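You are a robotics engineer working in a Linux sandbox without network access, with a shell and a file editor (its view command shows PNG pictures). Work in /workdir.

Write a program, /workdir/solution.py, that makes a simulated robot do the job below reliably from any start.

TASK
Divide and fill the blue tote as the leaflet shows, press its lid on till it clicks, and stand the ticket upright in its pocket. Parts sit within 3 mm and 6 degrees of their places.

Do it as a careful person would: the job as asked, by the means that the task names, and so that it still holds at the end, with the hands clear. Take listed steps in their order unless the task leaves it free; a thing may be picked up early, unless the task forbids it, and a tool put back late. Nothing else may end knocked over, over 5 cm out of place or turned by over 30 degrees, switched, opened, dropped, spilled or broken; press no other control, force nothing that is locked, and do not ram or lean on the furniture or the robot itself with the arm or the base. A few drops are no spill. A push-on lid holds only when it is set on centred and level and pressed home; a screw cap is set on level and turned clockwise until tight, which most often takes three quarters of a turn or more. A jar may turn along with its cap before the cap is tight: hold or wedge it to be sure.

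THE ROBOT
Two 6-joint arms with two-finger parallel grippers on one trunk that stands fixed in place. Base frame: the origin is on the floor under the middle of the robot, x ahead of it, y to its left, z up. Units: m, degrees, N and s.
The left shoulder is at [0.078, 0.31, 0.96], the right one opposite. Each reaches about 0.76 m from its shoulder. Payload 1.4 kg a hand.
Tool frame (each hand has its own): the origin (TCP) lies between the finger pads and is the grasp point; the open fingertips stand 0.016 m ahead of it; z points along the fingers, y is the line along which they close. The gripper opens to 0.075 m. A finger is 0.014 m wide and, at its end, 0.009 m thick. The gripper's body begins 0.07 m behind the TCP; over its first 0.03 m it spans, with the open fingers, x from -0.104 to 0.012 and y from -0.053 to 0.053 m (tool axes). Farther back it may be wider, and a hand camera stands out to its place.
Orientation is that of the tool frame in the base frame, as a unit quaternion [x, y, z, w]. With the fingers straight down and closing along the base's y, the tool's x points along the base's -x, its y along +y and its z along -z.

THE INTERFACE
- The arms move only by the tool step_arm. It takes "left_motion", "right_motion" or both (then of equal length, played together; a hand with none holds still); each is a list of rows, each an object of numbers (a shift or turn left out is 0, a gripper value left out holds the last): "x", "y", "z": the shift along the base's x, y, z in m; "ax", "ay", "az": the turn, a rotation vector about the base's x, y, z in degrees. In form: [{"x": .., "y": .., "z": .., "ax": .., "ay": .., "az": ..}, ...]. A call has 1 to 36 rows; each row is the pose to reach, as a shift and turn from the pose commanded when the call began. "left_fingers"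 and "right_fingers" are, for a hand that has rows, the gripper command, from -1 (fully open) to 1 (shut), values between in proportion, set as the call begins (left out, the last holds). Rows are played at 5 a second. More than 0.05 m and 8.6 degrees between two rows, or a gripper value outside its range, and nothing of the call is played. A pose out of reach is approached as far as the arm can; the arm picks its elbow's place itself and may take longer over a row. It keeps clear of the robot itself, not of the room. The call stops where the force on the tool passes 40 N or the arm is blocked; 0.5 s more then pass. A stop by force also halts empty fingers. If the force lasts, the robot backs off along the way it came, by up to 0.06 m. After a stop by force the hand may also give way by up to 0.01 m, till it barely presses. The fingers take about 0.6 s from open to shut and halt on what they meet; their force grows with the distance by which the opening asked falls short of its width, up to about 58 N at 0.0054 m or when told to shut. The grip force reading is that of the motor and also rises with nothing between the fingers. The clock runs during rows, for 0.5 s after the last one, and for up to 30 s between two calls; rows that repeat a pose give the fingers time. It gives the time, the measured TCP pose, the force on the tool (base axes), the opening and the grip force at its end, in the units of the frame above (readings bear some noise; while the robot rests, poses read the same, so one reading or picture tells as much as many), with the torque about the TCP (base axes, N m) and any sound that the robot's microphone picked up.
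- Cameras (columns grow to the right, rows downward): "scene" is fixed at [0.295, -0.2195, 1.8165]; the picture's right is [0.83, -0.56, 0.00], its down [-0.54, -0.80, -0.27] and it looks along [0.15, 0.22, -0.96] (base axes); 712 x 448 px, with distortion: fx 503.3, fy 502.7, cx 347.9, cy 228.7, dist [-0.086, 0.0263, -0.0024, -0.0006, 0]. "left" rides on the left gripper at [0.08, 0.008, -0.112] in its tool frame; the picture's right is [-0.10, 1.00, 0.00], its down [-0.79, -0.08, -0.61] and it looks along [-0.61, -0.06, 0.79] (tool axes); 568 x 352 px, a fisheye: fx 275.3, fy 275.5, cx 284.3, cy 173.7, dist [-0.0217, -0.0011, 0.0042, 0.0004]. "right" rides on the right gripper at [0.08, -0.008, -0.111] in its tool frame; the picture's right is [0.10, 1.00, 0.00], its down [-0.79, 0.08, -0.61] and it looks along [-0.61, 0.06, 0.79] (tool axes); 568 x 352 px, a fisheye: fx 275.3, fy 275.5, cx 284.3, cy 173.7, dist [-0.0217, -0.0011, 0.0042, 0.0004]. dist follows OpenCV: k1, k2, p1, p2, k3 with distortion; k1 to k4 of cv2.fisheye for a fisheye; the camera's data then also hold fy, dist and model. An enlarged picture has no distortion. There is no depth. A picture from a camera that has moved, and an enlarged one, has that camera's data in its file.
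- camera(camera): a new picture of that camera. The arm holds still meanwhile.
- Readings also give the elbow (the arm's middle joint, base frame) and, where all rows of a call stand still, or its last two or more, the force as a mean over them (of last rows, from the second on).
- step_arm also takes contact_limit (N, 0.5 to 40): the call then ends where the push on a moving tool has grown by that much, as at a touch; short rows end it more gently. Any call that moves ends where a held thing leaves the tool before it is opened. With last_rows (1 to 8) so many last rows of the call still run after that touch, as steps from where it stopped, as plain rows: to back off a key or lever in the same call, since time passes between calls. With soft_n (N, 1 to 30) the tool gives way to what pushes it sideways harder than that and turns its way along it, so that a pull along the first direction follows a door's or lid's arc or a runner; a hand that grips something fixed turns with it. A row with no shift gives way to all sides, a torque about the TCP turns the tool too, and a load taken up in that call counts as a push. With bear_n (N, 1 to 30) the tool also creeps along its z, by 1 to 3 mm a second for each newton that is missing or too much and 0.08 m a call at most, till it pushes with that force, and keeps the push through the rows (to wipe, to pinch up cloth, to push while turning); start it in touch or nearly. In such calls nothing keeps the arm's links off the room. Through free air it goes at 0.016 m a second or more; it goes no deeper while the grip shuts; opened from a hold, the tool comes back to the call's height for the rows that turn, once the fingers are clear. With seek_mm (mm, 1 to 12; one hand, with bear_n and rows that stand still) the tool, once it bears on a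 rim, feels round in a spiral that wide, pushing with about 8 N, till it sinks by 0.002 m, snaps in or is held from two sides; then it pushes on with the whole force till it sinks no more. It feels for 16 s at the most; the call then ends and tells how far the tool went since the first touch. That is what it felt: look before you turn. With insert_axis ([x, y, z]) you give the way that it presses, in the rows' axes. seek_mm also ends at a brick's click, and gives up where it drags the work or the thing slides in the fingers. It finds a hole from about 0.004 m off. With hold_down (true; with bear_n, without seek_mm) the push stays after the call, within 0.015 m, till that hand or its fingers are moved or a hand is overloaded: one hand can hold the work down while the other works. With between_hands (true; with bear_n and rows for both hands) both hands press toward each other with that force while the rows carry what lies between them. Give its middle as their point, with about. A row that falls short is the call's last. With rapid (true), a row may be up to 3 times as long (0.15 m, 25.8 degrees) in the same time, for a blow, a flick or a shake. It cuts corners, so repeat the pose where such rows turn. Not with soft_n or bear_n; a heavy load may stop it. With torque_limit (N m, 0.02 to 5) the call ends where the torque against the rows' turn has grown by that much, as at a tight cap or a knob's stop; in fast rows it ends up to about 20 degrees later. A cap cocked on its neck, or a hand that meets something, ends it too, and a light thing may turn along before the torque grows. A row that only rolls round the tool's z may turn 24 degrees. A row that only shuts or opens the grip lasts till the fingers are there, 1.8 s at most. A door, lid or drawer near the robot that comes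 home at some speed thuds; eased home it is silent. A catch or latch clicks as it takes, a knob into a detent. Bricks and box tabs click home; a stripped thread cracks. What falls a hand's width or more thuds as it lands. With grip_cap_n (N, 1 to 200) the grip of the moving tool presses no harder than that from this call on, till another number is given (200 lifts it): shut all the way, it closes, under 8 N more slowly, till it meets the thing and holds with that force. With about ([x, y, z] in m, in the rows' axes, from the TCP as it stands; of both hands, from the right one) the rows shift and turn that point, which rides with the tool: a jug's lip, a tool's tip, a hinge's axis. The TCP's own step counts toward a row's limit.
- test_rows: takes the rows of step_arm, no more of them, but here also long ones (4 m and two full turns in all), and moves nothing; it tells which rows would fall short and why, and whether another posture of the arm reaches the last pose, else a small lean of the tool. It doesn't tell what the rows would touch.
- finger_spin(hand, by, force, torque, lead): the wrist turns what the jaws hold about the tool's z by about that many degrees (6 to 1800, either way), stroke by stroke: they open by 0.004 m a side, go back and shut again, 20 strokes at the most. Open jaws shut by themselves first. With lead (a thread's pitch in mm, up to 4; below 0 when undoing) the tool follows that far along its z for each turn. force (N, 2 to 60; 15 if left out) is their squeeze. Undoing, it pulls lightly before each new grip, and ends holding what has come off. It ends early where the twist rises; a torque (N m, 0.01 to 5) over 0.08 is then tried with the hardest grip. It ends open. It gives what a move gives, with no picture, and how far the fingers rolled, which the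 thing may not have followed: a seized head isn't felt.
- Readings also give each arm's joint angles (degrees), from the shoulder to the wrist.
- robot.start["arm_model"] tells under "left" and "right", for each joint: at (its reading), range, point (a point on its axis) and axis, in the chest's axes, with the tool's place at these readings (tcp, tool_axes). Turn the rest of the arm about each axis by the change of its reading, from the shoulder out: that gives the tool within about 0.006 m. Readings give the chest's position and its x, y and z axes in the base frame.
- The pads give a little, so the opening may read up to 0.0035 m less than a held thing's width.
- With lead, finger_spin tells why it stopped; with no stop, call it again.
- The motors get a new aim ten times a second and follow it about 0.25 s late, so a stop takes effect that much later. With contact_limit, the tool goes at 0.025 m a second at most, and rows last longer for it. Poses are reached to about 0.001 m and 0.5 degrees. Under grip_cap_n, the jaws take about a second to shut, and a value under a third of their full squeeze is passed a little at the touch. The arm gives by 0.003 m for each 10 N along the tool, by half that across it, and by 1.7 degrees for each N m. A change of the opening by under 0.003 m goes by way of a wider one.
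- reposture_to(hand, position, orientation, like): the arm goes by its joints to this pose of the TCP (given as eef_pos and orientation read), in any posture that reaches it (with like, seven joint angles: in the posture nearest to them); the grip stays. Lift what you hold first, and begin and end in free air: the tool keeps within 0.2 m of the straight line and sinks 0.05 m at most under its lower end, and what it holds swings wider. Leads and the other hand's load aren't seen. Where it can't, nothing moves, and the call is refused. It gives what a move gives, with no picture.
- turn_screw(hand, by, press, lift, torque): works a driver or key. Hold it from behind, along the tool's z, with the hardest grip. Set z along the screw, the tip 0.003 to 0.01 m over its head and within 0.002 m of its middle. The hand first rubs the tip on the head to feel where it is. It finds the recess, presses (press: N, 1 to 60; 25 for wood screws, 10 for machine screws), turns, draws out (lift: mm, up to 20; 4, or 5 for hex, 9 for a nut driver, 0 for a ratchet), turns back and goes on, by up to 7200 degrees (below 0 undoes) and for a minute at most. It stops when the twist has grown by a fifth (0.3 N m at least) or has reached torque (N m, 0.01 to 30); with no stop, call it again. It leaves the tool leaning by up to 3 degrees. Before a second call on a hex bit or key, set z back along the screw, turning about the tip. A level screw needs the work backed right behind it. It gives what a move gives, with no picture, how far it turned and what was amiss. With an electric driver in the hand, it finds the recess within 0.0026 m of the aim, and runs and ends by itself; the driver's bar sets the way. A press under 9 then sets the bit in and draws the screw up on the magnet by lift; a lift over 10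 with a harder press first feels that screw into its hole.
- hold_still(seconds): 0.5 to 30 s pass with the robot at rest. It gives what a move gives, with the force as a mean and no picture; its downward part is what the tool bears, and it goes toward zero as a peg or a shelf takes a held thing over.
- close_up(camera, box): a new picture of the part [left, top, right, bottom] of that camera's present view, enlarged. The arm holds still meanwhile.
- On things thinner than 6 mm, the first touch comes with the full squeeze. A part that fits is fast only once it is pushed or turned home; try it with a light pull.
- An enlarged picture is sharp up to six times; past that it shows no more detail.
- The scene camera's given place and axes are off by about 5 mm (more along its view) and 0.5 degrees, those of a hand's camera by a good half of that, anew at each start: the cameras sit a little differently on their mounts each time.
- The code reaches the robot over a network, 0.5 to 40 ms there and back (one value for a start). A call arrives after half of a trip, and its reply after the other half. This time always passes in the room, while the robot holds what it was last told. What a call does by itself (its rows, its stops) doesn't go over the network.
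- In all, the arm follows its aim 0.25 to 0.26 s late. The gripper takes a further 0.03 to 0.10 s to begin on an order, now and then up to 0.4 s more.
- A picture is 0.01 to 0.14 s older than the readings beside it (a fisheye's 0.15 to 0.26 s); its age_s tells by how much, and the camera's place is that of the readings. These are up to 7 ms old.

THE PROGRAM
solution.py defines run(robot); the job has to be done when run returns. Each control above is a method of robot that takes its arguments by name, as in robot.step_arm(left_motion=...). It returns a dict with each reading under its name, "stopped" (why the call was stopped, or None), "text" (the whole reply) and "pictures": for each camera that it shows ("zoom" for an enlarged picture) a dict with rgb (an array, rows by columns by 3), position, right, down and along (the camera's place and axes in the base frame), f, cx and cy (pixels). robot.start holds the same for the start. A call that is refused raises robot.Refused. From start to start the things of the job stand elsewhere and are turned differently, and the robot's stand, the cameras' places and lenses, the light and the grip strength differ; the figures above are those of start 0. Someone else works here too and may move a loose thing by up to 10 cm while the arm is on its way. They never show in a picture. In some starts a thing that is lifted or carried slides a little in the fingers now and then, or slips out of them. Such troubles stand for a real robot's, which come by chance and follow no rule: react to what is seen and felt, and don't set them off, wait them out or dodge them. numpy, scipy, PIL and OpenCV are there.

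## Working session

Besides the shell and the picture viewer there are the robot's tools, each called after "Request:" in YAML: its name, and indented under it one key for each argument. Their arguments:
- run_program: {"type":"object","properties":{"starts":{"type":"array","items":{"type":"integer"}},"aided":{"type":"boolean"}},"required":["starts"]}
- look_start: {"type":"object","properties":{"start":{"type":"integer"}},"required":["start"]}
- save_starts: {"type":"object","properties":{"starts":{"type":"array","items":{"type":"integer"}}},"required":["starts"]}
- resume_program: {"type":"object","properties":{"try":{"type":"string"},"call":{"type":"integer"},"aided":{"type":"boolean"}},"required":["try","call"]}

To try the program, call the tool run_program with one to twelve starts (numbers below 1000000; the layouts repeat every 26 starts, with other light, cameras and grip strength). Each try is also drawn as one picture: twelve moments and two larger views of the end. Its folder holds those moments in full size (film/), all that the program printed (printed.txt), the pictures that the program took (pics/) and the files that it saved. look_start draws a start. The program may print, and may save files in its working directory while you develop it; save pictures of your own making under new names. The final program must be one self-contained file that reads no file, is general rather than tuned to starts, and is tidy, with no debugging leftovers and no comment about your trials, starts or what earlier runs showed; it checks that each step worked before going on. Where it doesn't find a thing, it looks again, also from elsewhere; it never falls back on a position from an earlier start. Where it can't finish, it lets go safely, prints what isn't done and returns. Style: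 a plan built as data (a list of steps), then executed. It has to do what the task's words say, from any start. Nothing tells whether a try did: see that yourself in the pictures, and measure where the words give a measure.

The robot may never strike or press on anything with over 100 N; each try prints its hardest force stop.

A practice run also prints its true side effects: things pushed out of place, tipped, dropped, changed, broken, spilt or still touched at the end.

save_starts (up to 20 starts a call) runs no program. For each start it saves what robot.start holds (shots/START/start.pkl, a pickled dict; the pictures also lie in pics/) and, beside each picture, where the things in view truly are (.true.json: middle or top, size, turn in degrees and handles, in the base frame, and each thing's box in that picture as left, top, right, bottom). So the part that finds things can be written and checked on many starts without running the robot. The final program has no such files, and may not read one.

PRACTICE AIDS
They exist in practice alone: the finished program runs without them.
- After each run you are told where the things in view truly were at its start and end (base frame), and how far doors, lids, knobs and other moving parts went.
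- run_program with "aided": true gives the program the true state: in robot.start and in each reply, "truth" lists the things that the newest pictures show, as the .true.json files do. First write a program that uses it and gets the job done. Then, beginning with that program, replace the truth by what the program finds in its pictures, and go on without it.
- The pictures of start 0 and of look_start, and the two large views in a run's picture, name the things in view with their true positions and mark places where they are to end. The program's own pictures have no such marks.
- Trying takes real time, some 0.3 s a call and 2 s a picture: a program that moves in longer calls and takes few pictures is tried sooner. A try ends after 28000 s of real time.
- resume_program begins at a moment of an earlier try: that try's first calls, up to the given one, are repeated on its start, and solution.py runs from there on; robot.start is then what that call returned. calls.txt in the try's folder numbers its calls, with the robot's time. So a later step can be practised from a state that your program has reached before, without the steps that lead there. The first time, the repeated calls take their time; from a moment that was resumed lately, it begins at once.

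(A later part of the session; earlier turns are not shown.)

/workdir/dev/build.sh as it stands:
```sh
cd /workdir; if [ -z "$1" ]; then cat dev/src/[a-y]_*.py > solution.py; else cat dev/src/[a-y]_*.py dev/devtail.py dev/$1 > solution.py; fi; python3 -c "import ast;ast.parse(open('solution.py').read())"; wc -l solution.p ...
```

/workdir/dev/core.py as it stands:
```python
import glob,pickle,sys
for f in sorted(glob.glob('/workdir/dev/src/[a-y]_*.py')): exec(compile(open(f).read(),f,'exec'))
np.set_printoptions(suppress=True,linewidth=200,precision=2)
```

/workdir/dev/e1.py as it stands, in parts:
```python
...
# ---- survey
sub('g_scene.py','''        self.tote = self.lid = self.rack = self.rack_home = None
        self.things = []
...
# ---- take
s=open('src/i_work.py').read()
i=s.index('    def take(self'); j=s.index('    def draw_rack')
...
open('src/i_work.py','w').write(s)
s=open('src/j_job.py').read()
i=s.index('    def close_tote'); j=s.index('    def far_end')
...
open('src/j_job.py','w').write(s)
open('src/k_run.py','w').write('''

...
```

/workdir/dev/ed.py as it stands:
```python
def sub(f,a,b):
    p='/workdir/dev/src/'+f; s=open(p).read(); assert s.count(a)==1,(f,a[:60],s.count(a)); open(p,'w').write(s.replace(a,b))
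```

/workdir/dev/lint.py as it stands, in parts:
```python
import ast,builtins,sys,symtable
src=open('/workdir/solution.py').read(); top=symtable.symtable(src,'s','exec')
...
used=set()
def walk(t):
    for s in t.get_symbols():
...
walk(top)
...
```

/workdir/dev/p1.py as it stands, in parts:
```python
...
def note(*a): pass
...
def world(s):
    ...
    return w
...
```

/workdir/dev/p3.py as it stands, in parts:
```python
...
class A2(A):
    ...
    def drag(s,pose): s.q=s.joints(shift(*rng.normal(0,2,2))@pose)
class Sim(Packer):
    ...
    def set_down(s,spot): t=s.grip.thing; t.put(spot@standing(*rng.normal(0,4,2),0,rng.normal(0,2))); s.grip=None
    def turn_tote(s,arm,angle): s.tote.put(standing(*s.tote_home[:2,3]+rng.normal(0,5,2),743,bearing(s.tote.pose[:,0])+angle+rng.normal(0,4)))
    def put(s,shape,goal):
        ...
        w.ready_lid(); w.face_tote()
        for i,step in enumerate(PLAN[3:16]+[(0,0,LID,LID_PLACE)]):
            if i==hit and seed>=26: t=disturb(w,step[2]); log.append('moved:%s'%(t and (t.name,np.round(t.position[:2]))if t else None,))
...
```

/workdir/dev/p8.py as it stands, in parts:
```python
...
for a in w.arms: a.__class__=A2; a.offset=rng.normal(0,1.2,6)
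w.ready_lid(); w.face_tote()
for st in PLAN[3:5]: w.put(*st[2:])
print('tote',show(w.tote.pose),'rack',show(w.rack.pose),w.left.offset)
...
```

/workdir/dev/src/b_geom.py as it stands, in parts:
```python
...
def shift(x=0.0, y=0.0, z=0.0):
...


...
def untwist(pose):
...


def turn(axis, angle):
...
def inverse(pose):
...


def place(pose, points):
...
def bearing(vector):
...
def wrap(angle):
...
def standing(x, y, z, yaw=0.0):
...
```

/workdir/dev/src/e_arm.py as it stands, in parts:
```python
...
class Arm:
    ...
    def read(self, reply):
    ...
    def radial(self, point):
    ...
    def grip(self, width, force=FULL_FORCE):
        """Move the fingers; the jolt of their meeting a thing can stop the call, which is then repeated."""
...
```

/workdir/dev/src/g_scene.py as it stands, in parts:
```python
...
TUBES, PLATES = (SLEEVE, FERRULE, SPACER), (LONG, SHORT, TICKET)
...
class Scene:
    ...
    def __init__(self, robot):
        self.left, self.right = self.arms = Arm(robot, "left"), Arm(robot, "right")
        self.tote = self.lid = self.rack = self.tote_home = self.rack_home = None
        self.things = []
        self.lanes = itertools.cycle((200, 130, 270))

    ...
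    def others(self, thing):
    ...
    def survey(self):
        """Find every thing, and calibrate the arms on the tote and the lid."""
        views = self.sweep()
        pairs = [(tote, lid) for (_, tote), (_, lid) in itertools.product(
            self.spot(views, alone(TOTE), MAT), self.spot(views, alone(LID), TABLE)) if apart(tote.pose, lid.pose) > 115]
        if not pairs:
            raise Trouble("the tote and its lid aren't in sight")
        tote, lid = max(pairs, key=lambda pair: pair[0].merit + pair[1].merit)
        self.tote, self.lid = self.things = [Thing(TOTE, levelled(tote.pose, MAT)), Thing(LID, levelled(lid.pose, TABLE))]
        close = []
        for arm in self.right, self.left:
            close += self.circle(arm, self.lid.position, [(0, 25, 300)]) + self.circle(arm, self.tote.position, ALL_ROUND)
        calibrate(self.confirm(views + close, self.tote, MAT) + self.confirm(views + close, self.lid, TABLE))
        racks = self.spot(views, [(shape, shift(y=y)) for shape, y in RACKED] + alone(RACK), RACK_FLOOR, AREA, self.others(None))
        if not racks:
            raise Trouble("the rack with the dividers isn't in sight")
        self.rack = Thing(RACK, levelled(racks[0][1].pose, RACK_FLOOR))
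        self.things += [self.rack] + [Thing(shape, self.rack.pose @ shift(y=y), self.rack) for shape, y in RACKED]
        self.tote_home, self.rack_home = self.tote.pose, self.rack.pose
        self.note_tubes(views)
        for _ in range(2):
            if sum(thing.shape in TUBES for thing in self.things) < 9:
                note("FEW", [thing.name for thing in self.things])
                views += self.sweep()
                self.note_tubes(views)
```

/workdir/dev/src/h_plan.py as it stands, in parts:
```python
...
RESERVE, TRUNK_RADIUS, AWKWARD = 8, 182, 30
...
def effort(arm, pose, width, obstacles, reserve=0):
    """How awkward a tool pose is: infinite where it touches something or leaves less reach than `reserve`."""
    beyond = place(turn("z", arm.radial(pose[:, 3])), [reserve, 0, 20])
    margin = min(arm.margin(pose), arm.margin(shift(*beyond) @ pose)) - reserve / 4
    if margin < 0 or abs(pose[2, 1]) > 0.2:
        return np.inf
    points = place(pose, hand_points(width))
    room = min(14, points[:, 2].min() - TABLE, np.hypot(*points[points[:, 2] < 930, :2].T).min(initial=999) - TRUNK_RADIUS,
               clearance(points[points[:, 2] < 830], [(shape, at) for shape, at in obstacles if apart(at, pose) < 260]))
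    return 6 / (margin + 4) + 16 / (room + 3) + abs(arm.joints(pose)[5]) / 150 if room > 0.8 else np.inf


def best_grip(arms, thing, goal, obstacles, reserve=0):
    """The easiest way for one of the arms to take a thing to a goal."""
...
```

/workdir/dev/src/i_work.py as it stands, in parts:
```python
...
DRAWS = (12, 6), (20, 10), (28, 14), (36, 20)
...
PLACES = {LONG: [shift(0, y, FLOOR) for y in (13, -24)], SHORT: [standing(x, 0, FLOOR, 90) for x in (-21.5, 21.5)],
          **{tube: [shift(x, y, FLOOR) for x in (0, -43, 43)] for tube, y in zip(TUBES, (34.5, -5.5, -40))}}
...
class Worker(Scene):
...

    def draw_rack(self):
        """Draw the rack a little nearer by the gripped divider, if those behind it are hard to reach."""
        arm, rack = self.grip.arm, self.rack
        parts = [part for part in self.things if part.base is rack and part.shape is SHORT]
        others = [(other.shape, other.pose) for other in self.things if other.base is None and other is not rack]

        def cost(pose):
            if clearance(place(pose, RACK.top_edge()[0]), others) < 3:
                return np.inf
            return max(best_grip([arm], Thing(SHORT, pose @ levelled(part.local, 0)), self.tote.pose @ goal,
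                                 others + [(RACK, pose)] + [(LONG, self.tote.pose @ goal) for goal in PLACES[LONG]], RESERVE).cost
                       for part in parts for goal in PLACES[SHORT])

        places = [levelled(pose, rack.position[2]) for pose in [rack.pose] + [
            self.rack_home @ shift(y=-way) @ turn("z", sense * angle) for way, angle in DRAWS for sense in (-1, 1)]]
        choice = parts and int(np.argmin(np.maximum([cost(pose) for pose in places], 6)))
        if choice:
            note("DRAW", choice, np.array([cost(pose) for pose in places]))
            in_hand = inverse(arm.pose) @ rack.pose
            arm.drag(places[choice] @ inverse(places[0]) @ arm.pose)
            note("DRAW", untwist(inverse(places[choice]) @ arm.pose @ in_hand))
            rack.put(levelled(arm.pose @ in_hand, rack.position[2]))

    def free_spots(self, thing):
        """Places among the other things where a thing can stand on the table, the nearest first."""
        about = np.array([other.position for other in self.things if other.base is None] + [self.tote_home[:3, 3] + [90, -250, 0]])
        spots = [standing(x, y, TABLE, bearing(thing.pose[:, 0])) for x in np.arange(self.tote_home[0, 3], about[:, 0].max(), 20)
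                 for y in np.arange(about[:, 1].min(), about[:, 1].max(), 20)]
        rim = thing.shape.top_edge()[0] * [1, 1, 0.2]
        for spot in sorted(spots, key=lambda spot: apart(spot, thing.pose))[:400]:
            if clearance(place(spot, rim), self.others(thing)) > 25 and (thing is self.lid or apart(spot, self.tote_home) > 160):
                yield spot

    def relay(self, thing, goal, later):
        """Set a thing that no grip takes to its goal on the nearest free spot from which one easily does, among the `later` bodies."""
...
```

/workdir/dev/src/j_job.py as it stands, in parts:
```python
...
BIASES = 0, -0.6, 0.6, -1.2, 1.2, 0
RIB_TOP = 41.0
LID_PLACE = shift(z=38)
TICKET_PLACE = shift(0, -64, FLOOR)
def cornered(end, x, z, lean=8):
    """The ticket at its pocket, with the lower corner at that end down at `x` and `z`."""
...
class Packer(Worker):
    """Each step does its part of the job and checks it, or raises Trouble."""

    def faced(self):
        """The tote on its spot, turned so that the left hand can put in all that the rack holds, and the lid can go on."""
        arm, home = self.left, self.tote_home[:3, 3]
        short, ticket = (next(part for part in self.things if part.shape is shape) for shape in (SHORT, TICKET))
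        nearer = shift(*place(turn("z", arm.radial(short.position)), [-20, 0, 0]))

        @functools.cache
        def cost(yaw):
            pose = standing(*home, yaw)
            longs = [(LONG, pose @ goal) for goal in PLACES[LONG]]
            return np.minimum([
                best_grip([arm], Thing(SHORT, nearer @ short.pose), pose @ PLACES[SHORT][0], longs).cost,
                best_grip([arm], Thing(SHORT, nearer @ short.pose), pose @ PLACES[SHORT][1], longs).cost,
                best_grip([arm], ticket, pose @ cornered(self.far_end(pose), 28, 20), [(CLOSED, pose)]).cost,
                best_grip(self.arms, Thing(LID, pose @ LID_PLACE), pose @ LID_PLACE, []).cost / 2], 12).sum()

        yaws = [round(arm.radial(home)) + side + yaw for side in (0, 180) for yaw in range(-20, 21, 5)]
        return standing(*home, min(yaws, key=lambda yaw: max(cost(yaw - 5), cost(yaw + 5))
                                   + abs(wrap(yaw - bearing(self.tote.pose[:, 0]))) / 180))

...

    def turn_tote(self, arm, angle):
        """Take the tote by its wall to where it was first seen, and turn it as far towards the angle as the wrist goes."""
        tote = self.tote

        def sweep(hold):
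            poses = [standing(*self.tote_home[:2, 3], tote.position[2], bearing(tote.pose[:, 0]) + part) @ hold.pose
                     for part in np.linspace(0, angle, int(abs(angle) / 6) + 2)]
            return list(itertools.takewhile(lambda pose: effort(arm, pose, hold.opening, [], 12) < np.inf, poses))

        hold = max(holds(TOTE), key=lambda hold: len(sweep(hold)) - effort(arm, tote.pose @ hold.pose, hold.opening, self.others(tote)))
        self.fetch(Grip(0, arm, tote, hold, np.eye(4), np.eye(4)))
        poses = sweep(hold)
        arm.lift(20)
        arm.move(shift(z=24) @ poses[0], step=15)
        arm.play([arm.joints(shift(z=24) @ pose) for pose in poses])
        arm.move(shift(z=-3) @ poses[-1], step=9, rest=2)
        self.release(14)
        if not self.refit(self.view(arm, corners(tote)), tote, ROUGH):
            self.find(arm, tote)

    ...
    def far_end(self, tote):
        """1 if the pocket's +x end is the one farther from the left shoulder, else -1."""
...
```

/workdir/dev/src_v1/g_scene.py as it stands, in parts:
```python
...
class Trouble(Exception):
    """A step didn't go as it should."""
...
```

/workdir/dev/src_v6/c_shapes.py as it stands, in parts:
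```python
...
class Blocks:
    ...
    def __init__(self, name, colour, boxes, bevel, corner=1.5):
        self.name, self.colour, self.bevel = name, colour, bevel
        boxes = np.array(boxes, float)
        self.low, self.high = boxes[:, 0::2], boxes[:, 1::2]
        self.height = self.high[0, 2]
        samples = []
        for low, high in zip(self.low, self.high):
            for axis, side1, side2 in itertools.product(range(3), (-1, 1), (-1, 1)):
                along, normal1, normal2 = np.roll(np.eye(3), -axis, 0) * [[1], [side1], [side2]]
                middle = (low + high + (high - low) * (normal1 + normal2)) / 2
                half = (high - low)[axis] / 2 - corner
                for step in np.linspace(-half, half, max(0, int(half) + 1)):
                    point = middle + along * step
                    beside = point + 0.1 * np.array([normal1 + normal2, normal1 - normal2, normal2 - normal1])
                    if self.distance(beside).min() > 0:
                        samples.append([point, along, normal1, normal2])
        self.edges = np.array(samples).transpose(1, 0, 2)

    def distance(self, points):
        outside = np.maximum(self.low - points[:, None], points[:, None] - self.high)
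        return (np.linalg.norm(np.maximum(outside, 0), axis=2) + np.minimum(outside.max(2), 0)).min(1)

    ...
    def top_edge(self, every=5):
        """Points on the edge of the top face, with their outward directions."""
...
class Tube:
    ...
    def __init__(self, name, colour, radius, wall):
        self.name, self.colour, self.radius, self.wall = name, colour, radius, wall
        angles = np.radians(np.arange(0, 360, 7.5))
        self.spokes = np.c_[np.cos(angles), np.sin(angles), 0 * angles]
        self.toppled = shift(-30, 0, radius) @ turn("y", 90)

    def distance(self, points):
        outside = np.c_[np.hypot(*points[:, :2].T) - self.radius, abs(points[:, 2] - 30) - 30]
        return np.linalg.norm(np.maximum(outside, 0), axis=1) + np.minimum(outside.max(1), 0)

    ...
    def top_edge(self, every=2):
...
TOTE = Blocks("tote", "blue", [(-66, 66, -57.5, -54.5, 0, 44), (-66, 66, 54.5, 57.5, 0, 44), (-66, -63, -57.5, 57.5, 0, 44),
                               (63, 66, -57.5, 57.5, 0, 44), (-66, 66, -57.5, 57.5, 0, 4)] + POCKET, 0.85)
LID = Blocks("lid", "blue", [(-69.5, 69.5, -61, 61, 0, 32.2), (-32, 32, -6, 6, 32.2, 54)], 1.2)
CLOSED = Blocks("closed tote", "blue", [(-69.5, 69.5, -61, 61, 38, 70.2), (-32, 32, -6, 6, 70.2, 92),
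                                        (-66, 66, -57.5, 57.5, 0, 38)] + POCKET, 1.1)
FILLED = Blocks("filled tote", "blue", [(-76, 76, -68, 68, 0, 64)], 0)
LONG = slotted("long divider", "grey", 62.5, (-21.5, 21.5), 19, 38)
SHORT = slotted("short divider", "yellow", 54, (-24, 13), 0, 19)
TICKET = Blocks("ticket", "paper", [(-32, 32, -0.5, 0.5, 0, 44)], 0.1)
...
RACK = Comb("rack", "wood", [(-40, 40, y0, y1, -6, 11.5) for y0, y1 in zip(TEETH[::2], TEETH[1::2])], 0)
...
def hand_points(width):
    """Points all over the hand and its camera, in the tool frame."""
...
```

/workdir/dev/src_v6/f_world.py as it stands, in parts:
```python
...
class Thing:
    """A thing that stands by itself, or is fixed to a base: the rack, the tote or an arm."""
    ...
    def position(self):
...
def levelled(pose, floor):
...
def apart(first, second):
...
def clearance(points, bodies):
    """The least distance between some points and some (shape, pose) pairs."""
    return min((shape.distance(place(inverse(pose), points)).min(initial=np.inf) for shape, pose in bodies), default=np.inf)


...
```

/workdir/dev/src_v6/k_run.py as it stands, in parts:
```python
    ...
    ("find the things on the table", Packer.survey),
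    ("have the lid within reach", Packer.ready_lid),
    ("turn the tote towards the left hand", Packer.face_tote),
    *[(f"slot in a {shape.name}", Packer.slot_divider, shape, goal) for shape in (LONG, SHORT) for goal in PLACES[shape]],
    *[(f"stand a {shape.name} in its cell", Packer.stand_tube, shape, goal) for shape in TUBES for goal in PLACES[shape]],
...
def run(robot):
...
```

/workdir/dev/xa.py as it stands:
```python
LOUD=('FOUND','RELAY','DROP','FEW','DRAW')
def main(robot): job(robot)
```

```bash
cd /workdir/dev; cat > p9.py <<'E'
from p1 import *
for s in eval(sys.argv[1]):
  for move in eval(sys.argv[2]):
    w=world(s); arm=w.left; home=w.tote_home[:3,3]; row=[]
    home=home+place(turn('z',arm.radial(home)),[move,0,0])
    short, ticket = (next(part for part in w.things if part.shape is shape) for shape in (SHORT, TICKET))
    nearer = shift(*place(turn("z", arm.radial(short.position)), [-20, 0, 0]))
    for base in 0,180:
      for yaw in range(-25,26,5):
        pose=standing(*home,arm.radial(home)+base+yaw)
        L=[(LONG,pose@g) for g in PLACES[LONG]]+[(TOTE,pose)]
        a=max(best_grip([arm],Thing(SHORT,nearer@p.pose),pose@g,L).cost for p in w.things if p.shape is SHORT for g in PLACES[SHORT])
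        b=best_grip([arm],ticket,pose@cornered(w.far_end(pose),28,20),[(CLOSED,pose)]).cost
        row.append(''.join('-' if v==np.inf else '%d'%min(9,v) for v in (a,b)))
      row.append('|')
    rim=np.array([[92*np.cos(a),92*np.sin(a),10] for a in np.arange(0,6.3,.2)])
    print('%2d %3d'%(s,move),' '.join(row),np.round(home[:2]),round(clearance(rim+home,w.others(w.tote))))
E
python3 p9.py "[0,9,10,22,23,24,25,21]" "[0,-25]"
```

```text
 0   0 44 43 43 44 54 5- 5- 5- 5- 5- 5- | 5- 5- 5- 5- 5- 5- 54 44 43 43 44 | [450.   4.] 25
 0 -25 44 43 43 43 43 44 44 5- 5- 5- 5- | 5- 5- 5- 5- 44 44 43 43 43 43 44 | [431.  19.] 5
 9   0 53 53 53 53 53 53 53 43 43 43 43 | 43 43 43 43 53 53 53 53 53 53 53 | [428. 183.] 24
 9 -25 53 53 53 53 53 53 53 43 43 43 43 | 43 43 43 43 53 53 53 53 53 53 53 | [404. 190.] 46
10   0 -4 -3 -3 -3 -4 -4 -- -- -- -- -- | -- -- -- -- -- -4 -4 -3 -3 -3 -4 | [482.  90.] -4
10 -25 -4 -3 -3 -3 -3 -3 -3 -4 -- -- -- | -- -- -- -4 -3 -3 -3 -3 -3 -3 -4 | [460. 101.] 17
22   0 43 43 43 43 43 53 43 43 44 4- 4- | 4- 4- 44 43 43 53 43 43 43 43 43 | [482. 173.] 20
22 -25 43 43 43 43 43 53 43 43 43 43 44 | 44 43 43 43 43 53 43 43 43 43 43 | [458. 180.] 27
23   0 -4 -4 -4 74 74 64 64 64 6- 6- 6- | 6- 6- 6- 64 64 64 74 74 -4 -4 -4 | [492. 178.] 15
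23 -25 -4 -4 -4 74 74 64 64 64 64 64 6- | 6- 64 64 64 64 64 74 74 -4 -4 -4 | [468. 185.] 23
24   0 43 43 43 43 43 43 43 43 43 43 43 | 43 43 43 43 43 43 43 43 43 43 43 | [389. 199.] 18
24 -25 43 43 43 43 43 43 43 43 43 43 43 | 43 43 43 43 43 43 43 43 43 43 43 | [365. 207.] 41
25   0 54 54 53 53 63 63 63 63 -3 -4 -4 | -4 -4 -3 63 63 63 63 53 53 54 54 | [436. 113.] 23
25 -25 54 54 53 53 63 63 63 73 -3 -3 -3 | -3 -3 -3 73 63 63 63 53 53 54 54 | [413. 124.] 45
21   0 43 43 43 43 43 43 43 43 53 53 44 | 44 53 53 43 43 43 43 43 43 43 43 | [444. 136.] 0
21 -25 43 43 43 43 43 43 43 43 53 43 43 | 43 43 53 43 43 43 43 43 43 43 43 | [421. 146.] 22
```

```bash
cd /workdir/dev; cat > p10.py <<'E'
from p1 import *
s=int(sys.argv[1]); w=world(s); arm=w.left; rack=w.rack
others = [(other.shape, other.pose) for other in w.things if other.base is None and other is not rack]
parts = [part for part in w.things if part.shape is SHORT]
for way,angle in ((28,14),(36,20),(42,10),(42,24)):
  for sense in -1,1:
    pose=w.rack_home @ shift(y=-way) @ turn("z", sense * angle); row=[]
    for base in 0,180:
      for yaw in range(-25,26,10):
        T=standing(*w.tote_home[:3,3],arm.radial(w.tote_home[:,3])+base+yaw)
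        g=[max((best_grip([arm], Thing(SHORT, pose @ levelled(part.local, 0)), T @ goal, others[1:] + [(RACK, pose)] + [(LONG, T @ goal) for goal in PLACES[LONG]], res) for part in parts for goal in PLACES[SHORT]),key=lambda g:g.cost) for res in (0,8)]
        row.append('/'.join('-' if v.cost==np.inf else '%d'%min(9,v.cost) for v in g))
    print(way,sense*angle,round(clearance(place(pose, RACK.top_edge()[0]), others)),' '.join(row))
E
python3 p10.py 10; python3 p10.py 23
```

```text
28 -14 51 -/- -/- 6/6 6/6 5/6 5/6 5/6 5/6 6/6 6/6 -/- -/-
28 14 84 -/- -/- -/- -/- -/- -/- -/- -/- -/- -/- -/- -/-
36 -20 47 -/- 6/6 5/6 5/6 5/5 5/5 5/5 5/5 5/6 5/6 6/6 -/-
36 20 93 -/- -/- -/- -/- -/- -/- -/- -/- -/- -/- -/- -/-
42 -10 59 -/- 6/- 6/6 5/6 5/6 5/5 5/5 5/6 5/6 6/6 6/- -/-
42 10 82 -/- -/- -/- -/- -/- -/- -/- -/- -/- -/- -/- -/-
42 -24 49 -/- 6/6 5/5 5/5 5/5 5/5 5/5 5/5 5/5 5/5 6/6 -/-
42 24 98 -/- -/- -/- -/- -/- -/- -/- -/- -/- -/- -/- -/-
28 -14 82 -/- 6/- 6/6 5/5 5/5 5/5 5/5 5/5 5/5 6/6 6/- -/-
28 14 73 -/- -/- -/- -/- -/- -/- -/- -/- -/- -/- -/- -/-
36 -20 84 -/- 6/6 5/5 5/5 5/5 5/5 5/5 5/5 5/5 5/5 6/6 -/-
36 20 66 -/- -/- -/- -/- -/- -/- -/- -/- -/- -/- -/- -/-
42 -10 93 -/- 6/- 5/6 5/5 5/5 5/5 5/5 5/5 5/5 5/6 6/- -/-
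42 10 81 -/- -/- -/- -/- -/- -/- -/- -/- -/- -/- -/- -/-
42 -24 89 -/- 5/6 5/5 5/5 5/5 5/5 5/5 5/5 5/5 5/5 5/6 -/-
42 24 62 -/- -/- -/- -/- -/- -/- -/- -/- -/- -/- -/- -/-
```

```bash
cd /workdir/dev; python3 - <<'E'
from ed import sub
s=open('src/j_job.py').read()
a=s.index('    def faced(self):'); b=s.index('    def turn_tote(self')
s=s[:a]+'''    def choose_berth(self):
        """Settle how the tote is to stand, on its spot or just beside it, so that the hands can put everything in."""
        arm, home = self.left, self.tote.position
        ticket = next(part for part in self.things if part.shape is TICKET)
        racks = [self.rack.pose] + self.drawn_racks()[-2:]
        moves = [(0, 0), (arm.radial(home), -25), (bearing(home), 30)]
        rim = [place(turn("z", angle), [88, 0, 25]) for angle in range(0, 360, 10)]

        @functools.cache
        def cost(move, yaw):
            pose = standing(*place(standing(*home, move[0]), [move[1], 0, 0]), arm.radial(home) + yaw)
            return pose, abs(move[1]) / 40 + 20 / np.clip(clearance(place(pose, rim), self.others(self.tote)), 2, 15) + np.minimum([
                min(self.short_cost(rack, pose) + (rack is not racks[0]) for rack in racks),
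                best_grip([arm], ticket, pose @ cornered(self.far_end(pose), 28, 20), [(CLOSED, pose)], RESERVE).cost,
                best_grip(self.arms, Thing(LID, pose @ LID_PLACE), pose @ LID_PLACE, []).cost / 2], 15).sum()

        def worst(move, yaw):
            turning = wrap(arm.radial(home) + yaw - bearing(self.tote.pose[:, 0]))
            return max(cost(move, yaw - 5)[1], cost(move, yaw + 5)[1]) + abs(turning) / 180 + abs(wrap(2 * yaw)) / 100

        choices = itertools.product(moves, [side + yaw for side in (0, 180) for yaw in range(-20, 21, 5)])
        self.berth = cost(*min(choices, key=lambda choice: worst(*choice)))[0]

    def face_tote(self):
        note("YAW", bearing(self.tote.pose[:, 0]), bearing(self.berth[:, 0]))
        for _ in range(5):
            angle = wrap(bearing(self.berth[:, 0]) - bearing(self.tote.pose[:, 0]))
            if abs(angle) < 6 and apart(self.tote.pose, self.berth) < 15:
                return
            self.turn_tote(self.left, angle)
        raise Trouble("the tote doesn't turn")

    def ready_lid(self):
        """Bring the lid nearer now if the filled tote would stand in the hand's way."""
        later = [(FILLED, self.tote.pose)] + [(shape, pose) for shape, pose in self.others(self.lid) if shape not in TUBES]
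        if best_grip(self.arms, self.lid, self.tote.pose @ LID_PLACE, later, 1.5 * RESERVE).cost == np.inf:
            self.relay(self.lid, self.tote.pose @ LID_PLACE, later)

'''+s[b:]
s=s.replace('Take the tote by its wall to where it was first seen, and','Take the tote by its wall to its berth, and').replace('self.tote_home','self.berth')
open('src/j_job.py','w').write(s)
s=open('src/i_work.py').read()
a=s.index('    def draw_rack(self):'); b=s.index('    def free_spots(')
s=s[:a]+'''    def drawn_racks(self):
        """Poses of the rack a little nearer than it first stood."""
        return [self.rack_home @ shift(y=-way) @ turn("z", sense * angle) for way, angle in DRAWS for sense in (-1, 1)]

    def short_cost(self, rack, tote):
        """How hard it is to take the short dividers that are left from the rack to the tote, at those poses."""
        others = [(other.shape, other.pose) for other in self.things if other.base is None and other not in (self.rack, self.tote)]
        if clearance(place(rack, RACK.top_edge()[0]), others + [(TOTE, tote)]) < 3:
            return np.inf
        others += [(RACK, rack), (TOTE, tote)] + [(LONG, tote @ goal) for goal in PLACES[LONG]]
        return max((best_grip([self.left], Thing(SHORT, rack @ levelled(part.local, 0)), tote @ goal, others, RESERVE).cost
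                    for part in self.things if part.base is self.rack and part.shape is SHORT for goal in PLACES[SHORT]), default=0)

    def draw_rack(self):
        """Draw the rack a little nearer by the gripped divider, if those behind it are hard to reach."""
        arm, rack = self.grip.arm, self.rack
        places = [levelled(pose, rack.position[2]) for pose in [rack.pose] + self.drawn_racks()]
        choice = np.argmin([max(self.short_cost(pose, self.tote.pose), 6) for pose in places])
        if choice:
            note("DRAW", choice, np.array([self.short_cost(pose, self.tote.pose) for pose in places]))
            in_hand = inverse(arm.pose) @ rack.pose
            arm.drag(places[choice] @ inverse(places[0]) @ arm.pose)
            note("DRAW", untwist(inverse(places[choice]) @ arm.pose @ in_hand))
            rack.put(levelled(arm.pose @ in_hand, rack.position[2]))

'''+s[b:]
s=s.replace('self.tote_home','self.berth')
open('src/i_work.py','w').write(s)
sub('g_scene.py','self.tote = self.lid = self.rack = self.tote_home = self.rack_home = None','self.tote = self.lid = self.rack = self.berth = self.rack_home = None')
sub('g_scene.py','self.tote_home, self.rack_home = self.tote.pose, self.rack.pose','self.berth, self.rack_home = self.tote.pose, self.rack.pose')
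sub('k_run.py','''    ("have the lid within reach", Packer.ready_lid),
    ("turn the tote towards the left hand", Packer.face_tote),
''','''    ("choose how the tote is to stand", Packer.choose_berth),
    ("turn the tote towards the left hand", Packer.face_tote),
    ("have the lid within reach", Packer.ready_lid),
''')
for f in ('p1.py','p3.py','p8.py','p9.py','p10.py'):
    t=open(f).read().replace('tote_home','berth').replace('w.ready_lid(); w.face_tote()','w.choose_berth(); w.face_tote(); w.ready_lid()').replace('PLAN[3:16]','PLAN[4:17]').replace('PLAN[3:5]','PLAN[4:6]').replace('rng.normal(0,4)))','rng.normal(0,2.5)))'); open(f,'w').write(t)
E
python3 - <<'E'
import os; os.chdir('/workdir/dev')
from p1 import *
import time
for s in range(26):
    w=world(s); t=time.time(); w.choose_berth(); g=w.berth; print(s,round(wrap(bearing(g[:,0])-w.left.radial(w.tote.position))),np.round((g-w.tote.pose)[:2,3]),'%.0fs'%(time.time()-t),end=' | ',flush=True)
E
```

```text
0 -15 [0. 0.] 37s | 1 0 [0. 0.] 37s | 2 0 [0. 0.] 54s | 3 -5 [0. 0.] 44s | 4 165 [0. 0.] 39s | 5 0 [0. 0.] 42s | 6 -180 [0. 0.] 49s | 7 20 [0. 0.] 50s | 8 0 [0. 0.] 54s | 9 0 [0. 0.] 39s | 10 0 [-22.  11.] 11s | 11 10 [0. 0.] 49s | 12 -180 [0. 0.] 26s | 13 -165 [0. 0.] 39s | 
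Still running in the background as job /tmp/bash_jobs.1000/d06ba5053c38 (pid 8456).
```

```bash
kill -- -$(cat /tmp/bash_jobs.1000/d06ba5053c38/pid); cd /workdir/dev; python3 - <<'E'
from p1 import *
import cProfile,pstats
w=world(3)
def f():
    for t in w.things[3:]:
        best_grip(w.arms,t,w.tote.pose@(PLACES[t.shape][0] if t.shape in PLACES else TICKET_PLACE),w.others(t))
cProfile.run('f()','/tmp/prof'); pstats.Stats('/tmp/prof').sort_stats('cumtime').print_stats(14)
print(len(hand_points(24.)))
E
```

```text
Mon Dec 21 13:10:01 2026    /tmp/prof

         3178719 function calls (3178469 primitive calls) in 15.926 seconds

   Ordered by: cumulative time
   List reduced from 94 to 14 due to restriction <14>

   ncalls  tottime  percall  cumtime  percall filename:lineno(function)
        1    0.000    0.000   15.926   15.926 {built-in method builtins.exec}
        1    0.000    0.000   15.926   15.926 <string>:1(<module>)
        1    0.001    0.001   15.926   15.926 <stdin>:4(f)
       14    0.073    0.005   15.925    1.138 /workdir/dev/src/h_plan.py:70(best_grip)
    11294    0.557    0.000   15.817    0.001 /workdir/dev/src/h_plan.py:58(effort)
    44440    0.084    0.000   11.129    0.000 {built-in method builtins.min}
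     4723    0.020    0.000   11.128    0.002 /workdir/dev/src/f_world.py:35(clearance)
    49793    0.172    0.000   11.044    0.000 /workdir/dev/src/f_world.py:37(<genexpr>)
    22487    2.122    0.000    6.763    0.000 /workdir/dev/src/c_shapes.py:27(distance)
   212349    5.152    0.000    5.152    0.000 {method 'reduce' of 'numpy.ufunc' objects}
    45070    0.056    0.000    3.053    0.000 {method 'max' of 'numpy.ndarray' objects}
    26615    0.054    0.000    2.991    0.000 /workdir/dev/src/e_arm.py:42(joints)
    26615    1.201    0.000    2.937    0.000 /workdir/dev/src/b_geom.py:78(backward)


1008
```

```bash
cd /workdir/dev; python3 - <<'E'
from ed import sub
sub('c_shapes.py','''        outside = np.maximum(self.low - points[:, None], points[:, None] - self.high)
        return (np.linalg.norm(np.maximum(outside, 0), axis=2) + np.minimum(outside.max(2), 0)).min(1)''',
'''        outside = np.maximum(self.low[..., None] - points.T, points.T - self.high[..., None])
        return (np.linalg.norm(np.maximum(outside, 0), axis=1) + np.minimum(outside.max(1), 0)).min(0)''')
sub('c_shapes.py','''        self.height = self.high[0, 2]
''','''        self.height, self.span = self.high[0, 2], np.hypot(*abs(boxes[:, :4]).max(0).reshape(2, 2).max(1))
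''')
sub('c_shapes.py','''        self.name, self.colour, self.radius, self.wall = name, colour, radius, wall
''','''        self.name, self.colour, self.radius, self.wall, self.span = name, colour, radius, wall, radius
''')
sub('c_shapes.py','''        outside = np.c_[np.hypot(*points[:, :2].T) - self.radius, abs(points[:, 2] - 30) - 30]
        return np.linalg.norm(np.maximum(outside, 0), axis=1) + np.minimum(outside.max(1), 0)''',
'''        outside = np.array([np.hypot(*points[:, :2].T) - self.radius, abs(points[:, 2] - 30) - 30])
        return np.hypot(*np.maximum(outside, 0)) + np.minimum(outside.max(0), 0)''')
sub('f_world.py','''    """The least distance between some points and some (shape, pose) pairs."""
    return min((shape.distance(place(inverse(pose), points)).min(initial=np.inf) for shape, pose in bodies), default=np.inf)''',
'''    """The least distance between some points and some (shape, pose) pairs, up to 30."""
    least = 30
    for shape, pose in bodies:
        local = (points - pose[:3, 3]) @ pose[:3, :3]
        near = local[:, 0]**2 + local[:, 1]**2 < (shape.span + least)**2
        if near.any():
            least = min(least, shape.distance(local[near]).min())
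    return least''')
sub('h_plan.py','''clearance(points[points[:, 2] < 830], [(shape, at) for shape, at in obstacles if apart(at, pose) < 260]))''','''clearance(points[points[:, 2] < 830], obstacles))''')
sub('h_plan.py','''    beyond = place(turn("z", arm.radial(pose[:, 3])), [reserve, 0, 20])
    margin = min(arm.margin(pose), arm.margin(shift(*beyond) @ pose)) - reserve / 4
    if margin < 0 or abs(pose[2, 1]) > 0.2:
        return np.inf
''','''    if abs(pose[2, 1]) > 0.2 or arm.margin(pose) < 0:
        return np.inf
    beyond = place(turn("z", arm.radial(pose[:, 3])), [reserve, 0, 20])
    margin = min(arm.margin(pose), arm.margin(shift(*beyond) @ pose)) - reserve / 4
    if margin < 0:
        return np.inf
''')
s=open('src/j_job.py').read()
a=s.index('        def worst(move, yaw):'); b=s.index('    def face_tote(self):')
s=s[:a]+'''        def bother(move, yaw):
            return abs(move[1]) / 40 + abs(wrap(arm.radial(home) + yaw - bearing(self.tote.pose[:, 0]))) / 180 + abs(wrap(2 * yaw)) / 100

        least = np.inf
        for move, yaw in sorted(itertools.product(moves, [side + yaw for side in (0, 180) for yaw in range(-20, 21, 5)]), key=lambda way: bother(*way)):
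            if bother(move, yaw) + EASY < least:
                total = bother(move, yaw) + max(cost(move, yaw - 5), cost(move, yaw + 5), EASY)
                least, self.berth = (total, berth(move, yaw)) if total < least else (least, self.berth)

'''+s[b:]
s=s.replace('''        @functools.cache
        def cost(move, yaw):
            pose = standing(*place(standing(*home, move[0]), [move[1], 0, 0]), arm.radial(home) + yaw)
            return pose, abs(move[1]) / 40 + 20 / np.clip(''','''        def berth(move, yaw):
            return standing(*place(standing(*home, move[0]), [move[1], 0, 0]), arm.radial(home) + yaw)

        @functools.cache
        def cost(move, yaw):
            pose = berth(move, yaw)
            return 20 / np.clip(''').replace("RIB_TOP = 41.0","RIB_TOP, EASY = 41.0, 11.5")
open('src/j_job.py','w').write(s)
E
timeout 500 python3 - <<'E'
import os; os.chdir('/workdir/dev')
from p1 import *
import time
for s in range(26):
    w=world(s); t=time.time(); w.choose_berth(); g=w.berth; print(s,round(wrap(bearing(g[:,0])-w.left.radial(w.tote.position))),np.round((g-w.tote.pose)[:2,3]),'%.0fs'%(time.time()-t),end=' | ',flush=True)
E
```

```text
0 -15 [0. 0.] 17s | 1 0 [0. 0.] 1s | 2 0 [0. 0.] 1s | 3 0 [0. 0.] 1s | 4 -180 [0. 0.] 1s | 5 0 [0. 0.] 1s | 6 -180 [0. 0.] 1s | 7 20 [0. 0.] 5s | 8 0 [0. 0.] 1s | 9 0 [0. 0.] 13s | 10 0 [-22.  11.] 7s | 11 10 [0. 0.] 4s | 12 -180 [0. 0.] 1s | 13 20 [0. 0.] 5s | 14 -180 [0. 0.] 1s | 15 15 [0. 0.] 16s | 16 -180 [0. 0.] 1s | 17 -180 [0. 0.] 1s | 18 0 [0. 0.] 1s | 19 -180 [0. 0.] 1s | 20 -180 [0. 0.] 1s | 21 0 [-23.  10.] 9s | 22 -180 [0. 0.] 23s | 23 0 [0. 0.] 10s | 24 0 [0. 0.] 5s | 25 -180 [0. 0.] 11s | 
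```

```bash
cd /workdir/dev; sh build.sh xa.py; python3 lint.py | grep -v "unused local"; (timeout 550 python3 p3.py "range(0,26,2)" > /tmp/a.txt 2>&1 &  timeout 550 python3 p3.py "range(1,26,2)" > /tmp/b.txt 2>&1; wait); sort -n /tmp/a.txt /tmp/b.txt | cut -c1-90 | paste - - 
```

```text
1581 solution.py
unused globals ['save', 'restore']
0 ok max 5.2@3 ['RELAY:lid', 'DRAW:2'] 28s	1 ok max 5.3@6 [] 13s
2 ok max 4.8@3 [] 17s	3 ok max 4.7@3 [] 18s
4 ok max 4.7@3 [] 12s	5 ok max 4.7@3 [] 14s
6 ok max 4.8@3 [] 15s	7 ok max 4.9@9 [] 18s
8 ok max 4.9@2 [] 12s	9 ok max 4.9@3 ['DRAW:3'] 22s
10 ok max 7.9@6 ['DRAW:7', 'DRAW:7'] 15s	11 ok max 5.1@12 [] 15s
12 ok max 4.6@3 [] 15s	13 ok max 4.8@3 [] 16s
14 ok max 4.8@3 [] 14s	15 ok max 4.5@3 [] 24s
16 ok max 4.8@3 [] 14s	17 ok max 4.7@3 [] 11s
18 ok max 4.8@3 [] 17s	19 ok max 4.9@3 [] 11s
20 ok max 4.7@3 [] 17s	21 ok max 4.7@3 [] 22s
22 ok max 4.9@3 ['DRAW:3'] 30s	23 ok max 5.5@3 ['DRAW:7'] 15s
24 ok max 4.9@3 ['DRAW:3'] 20s	25 ok max 5.5@3 ['DRAW:6'] 19s
```

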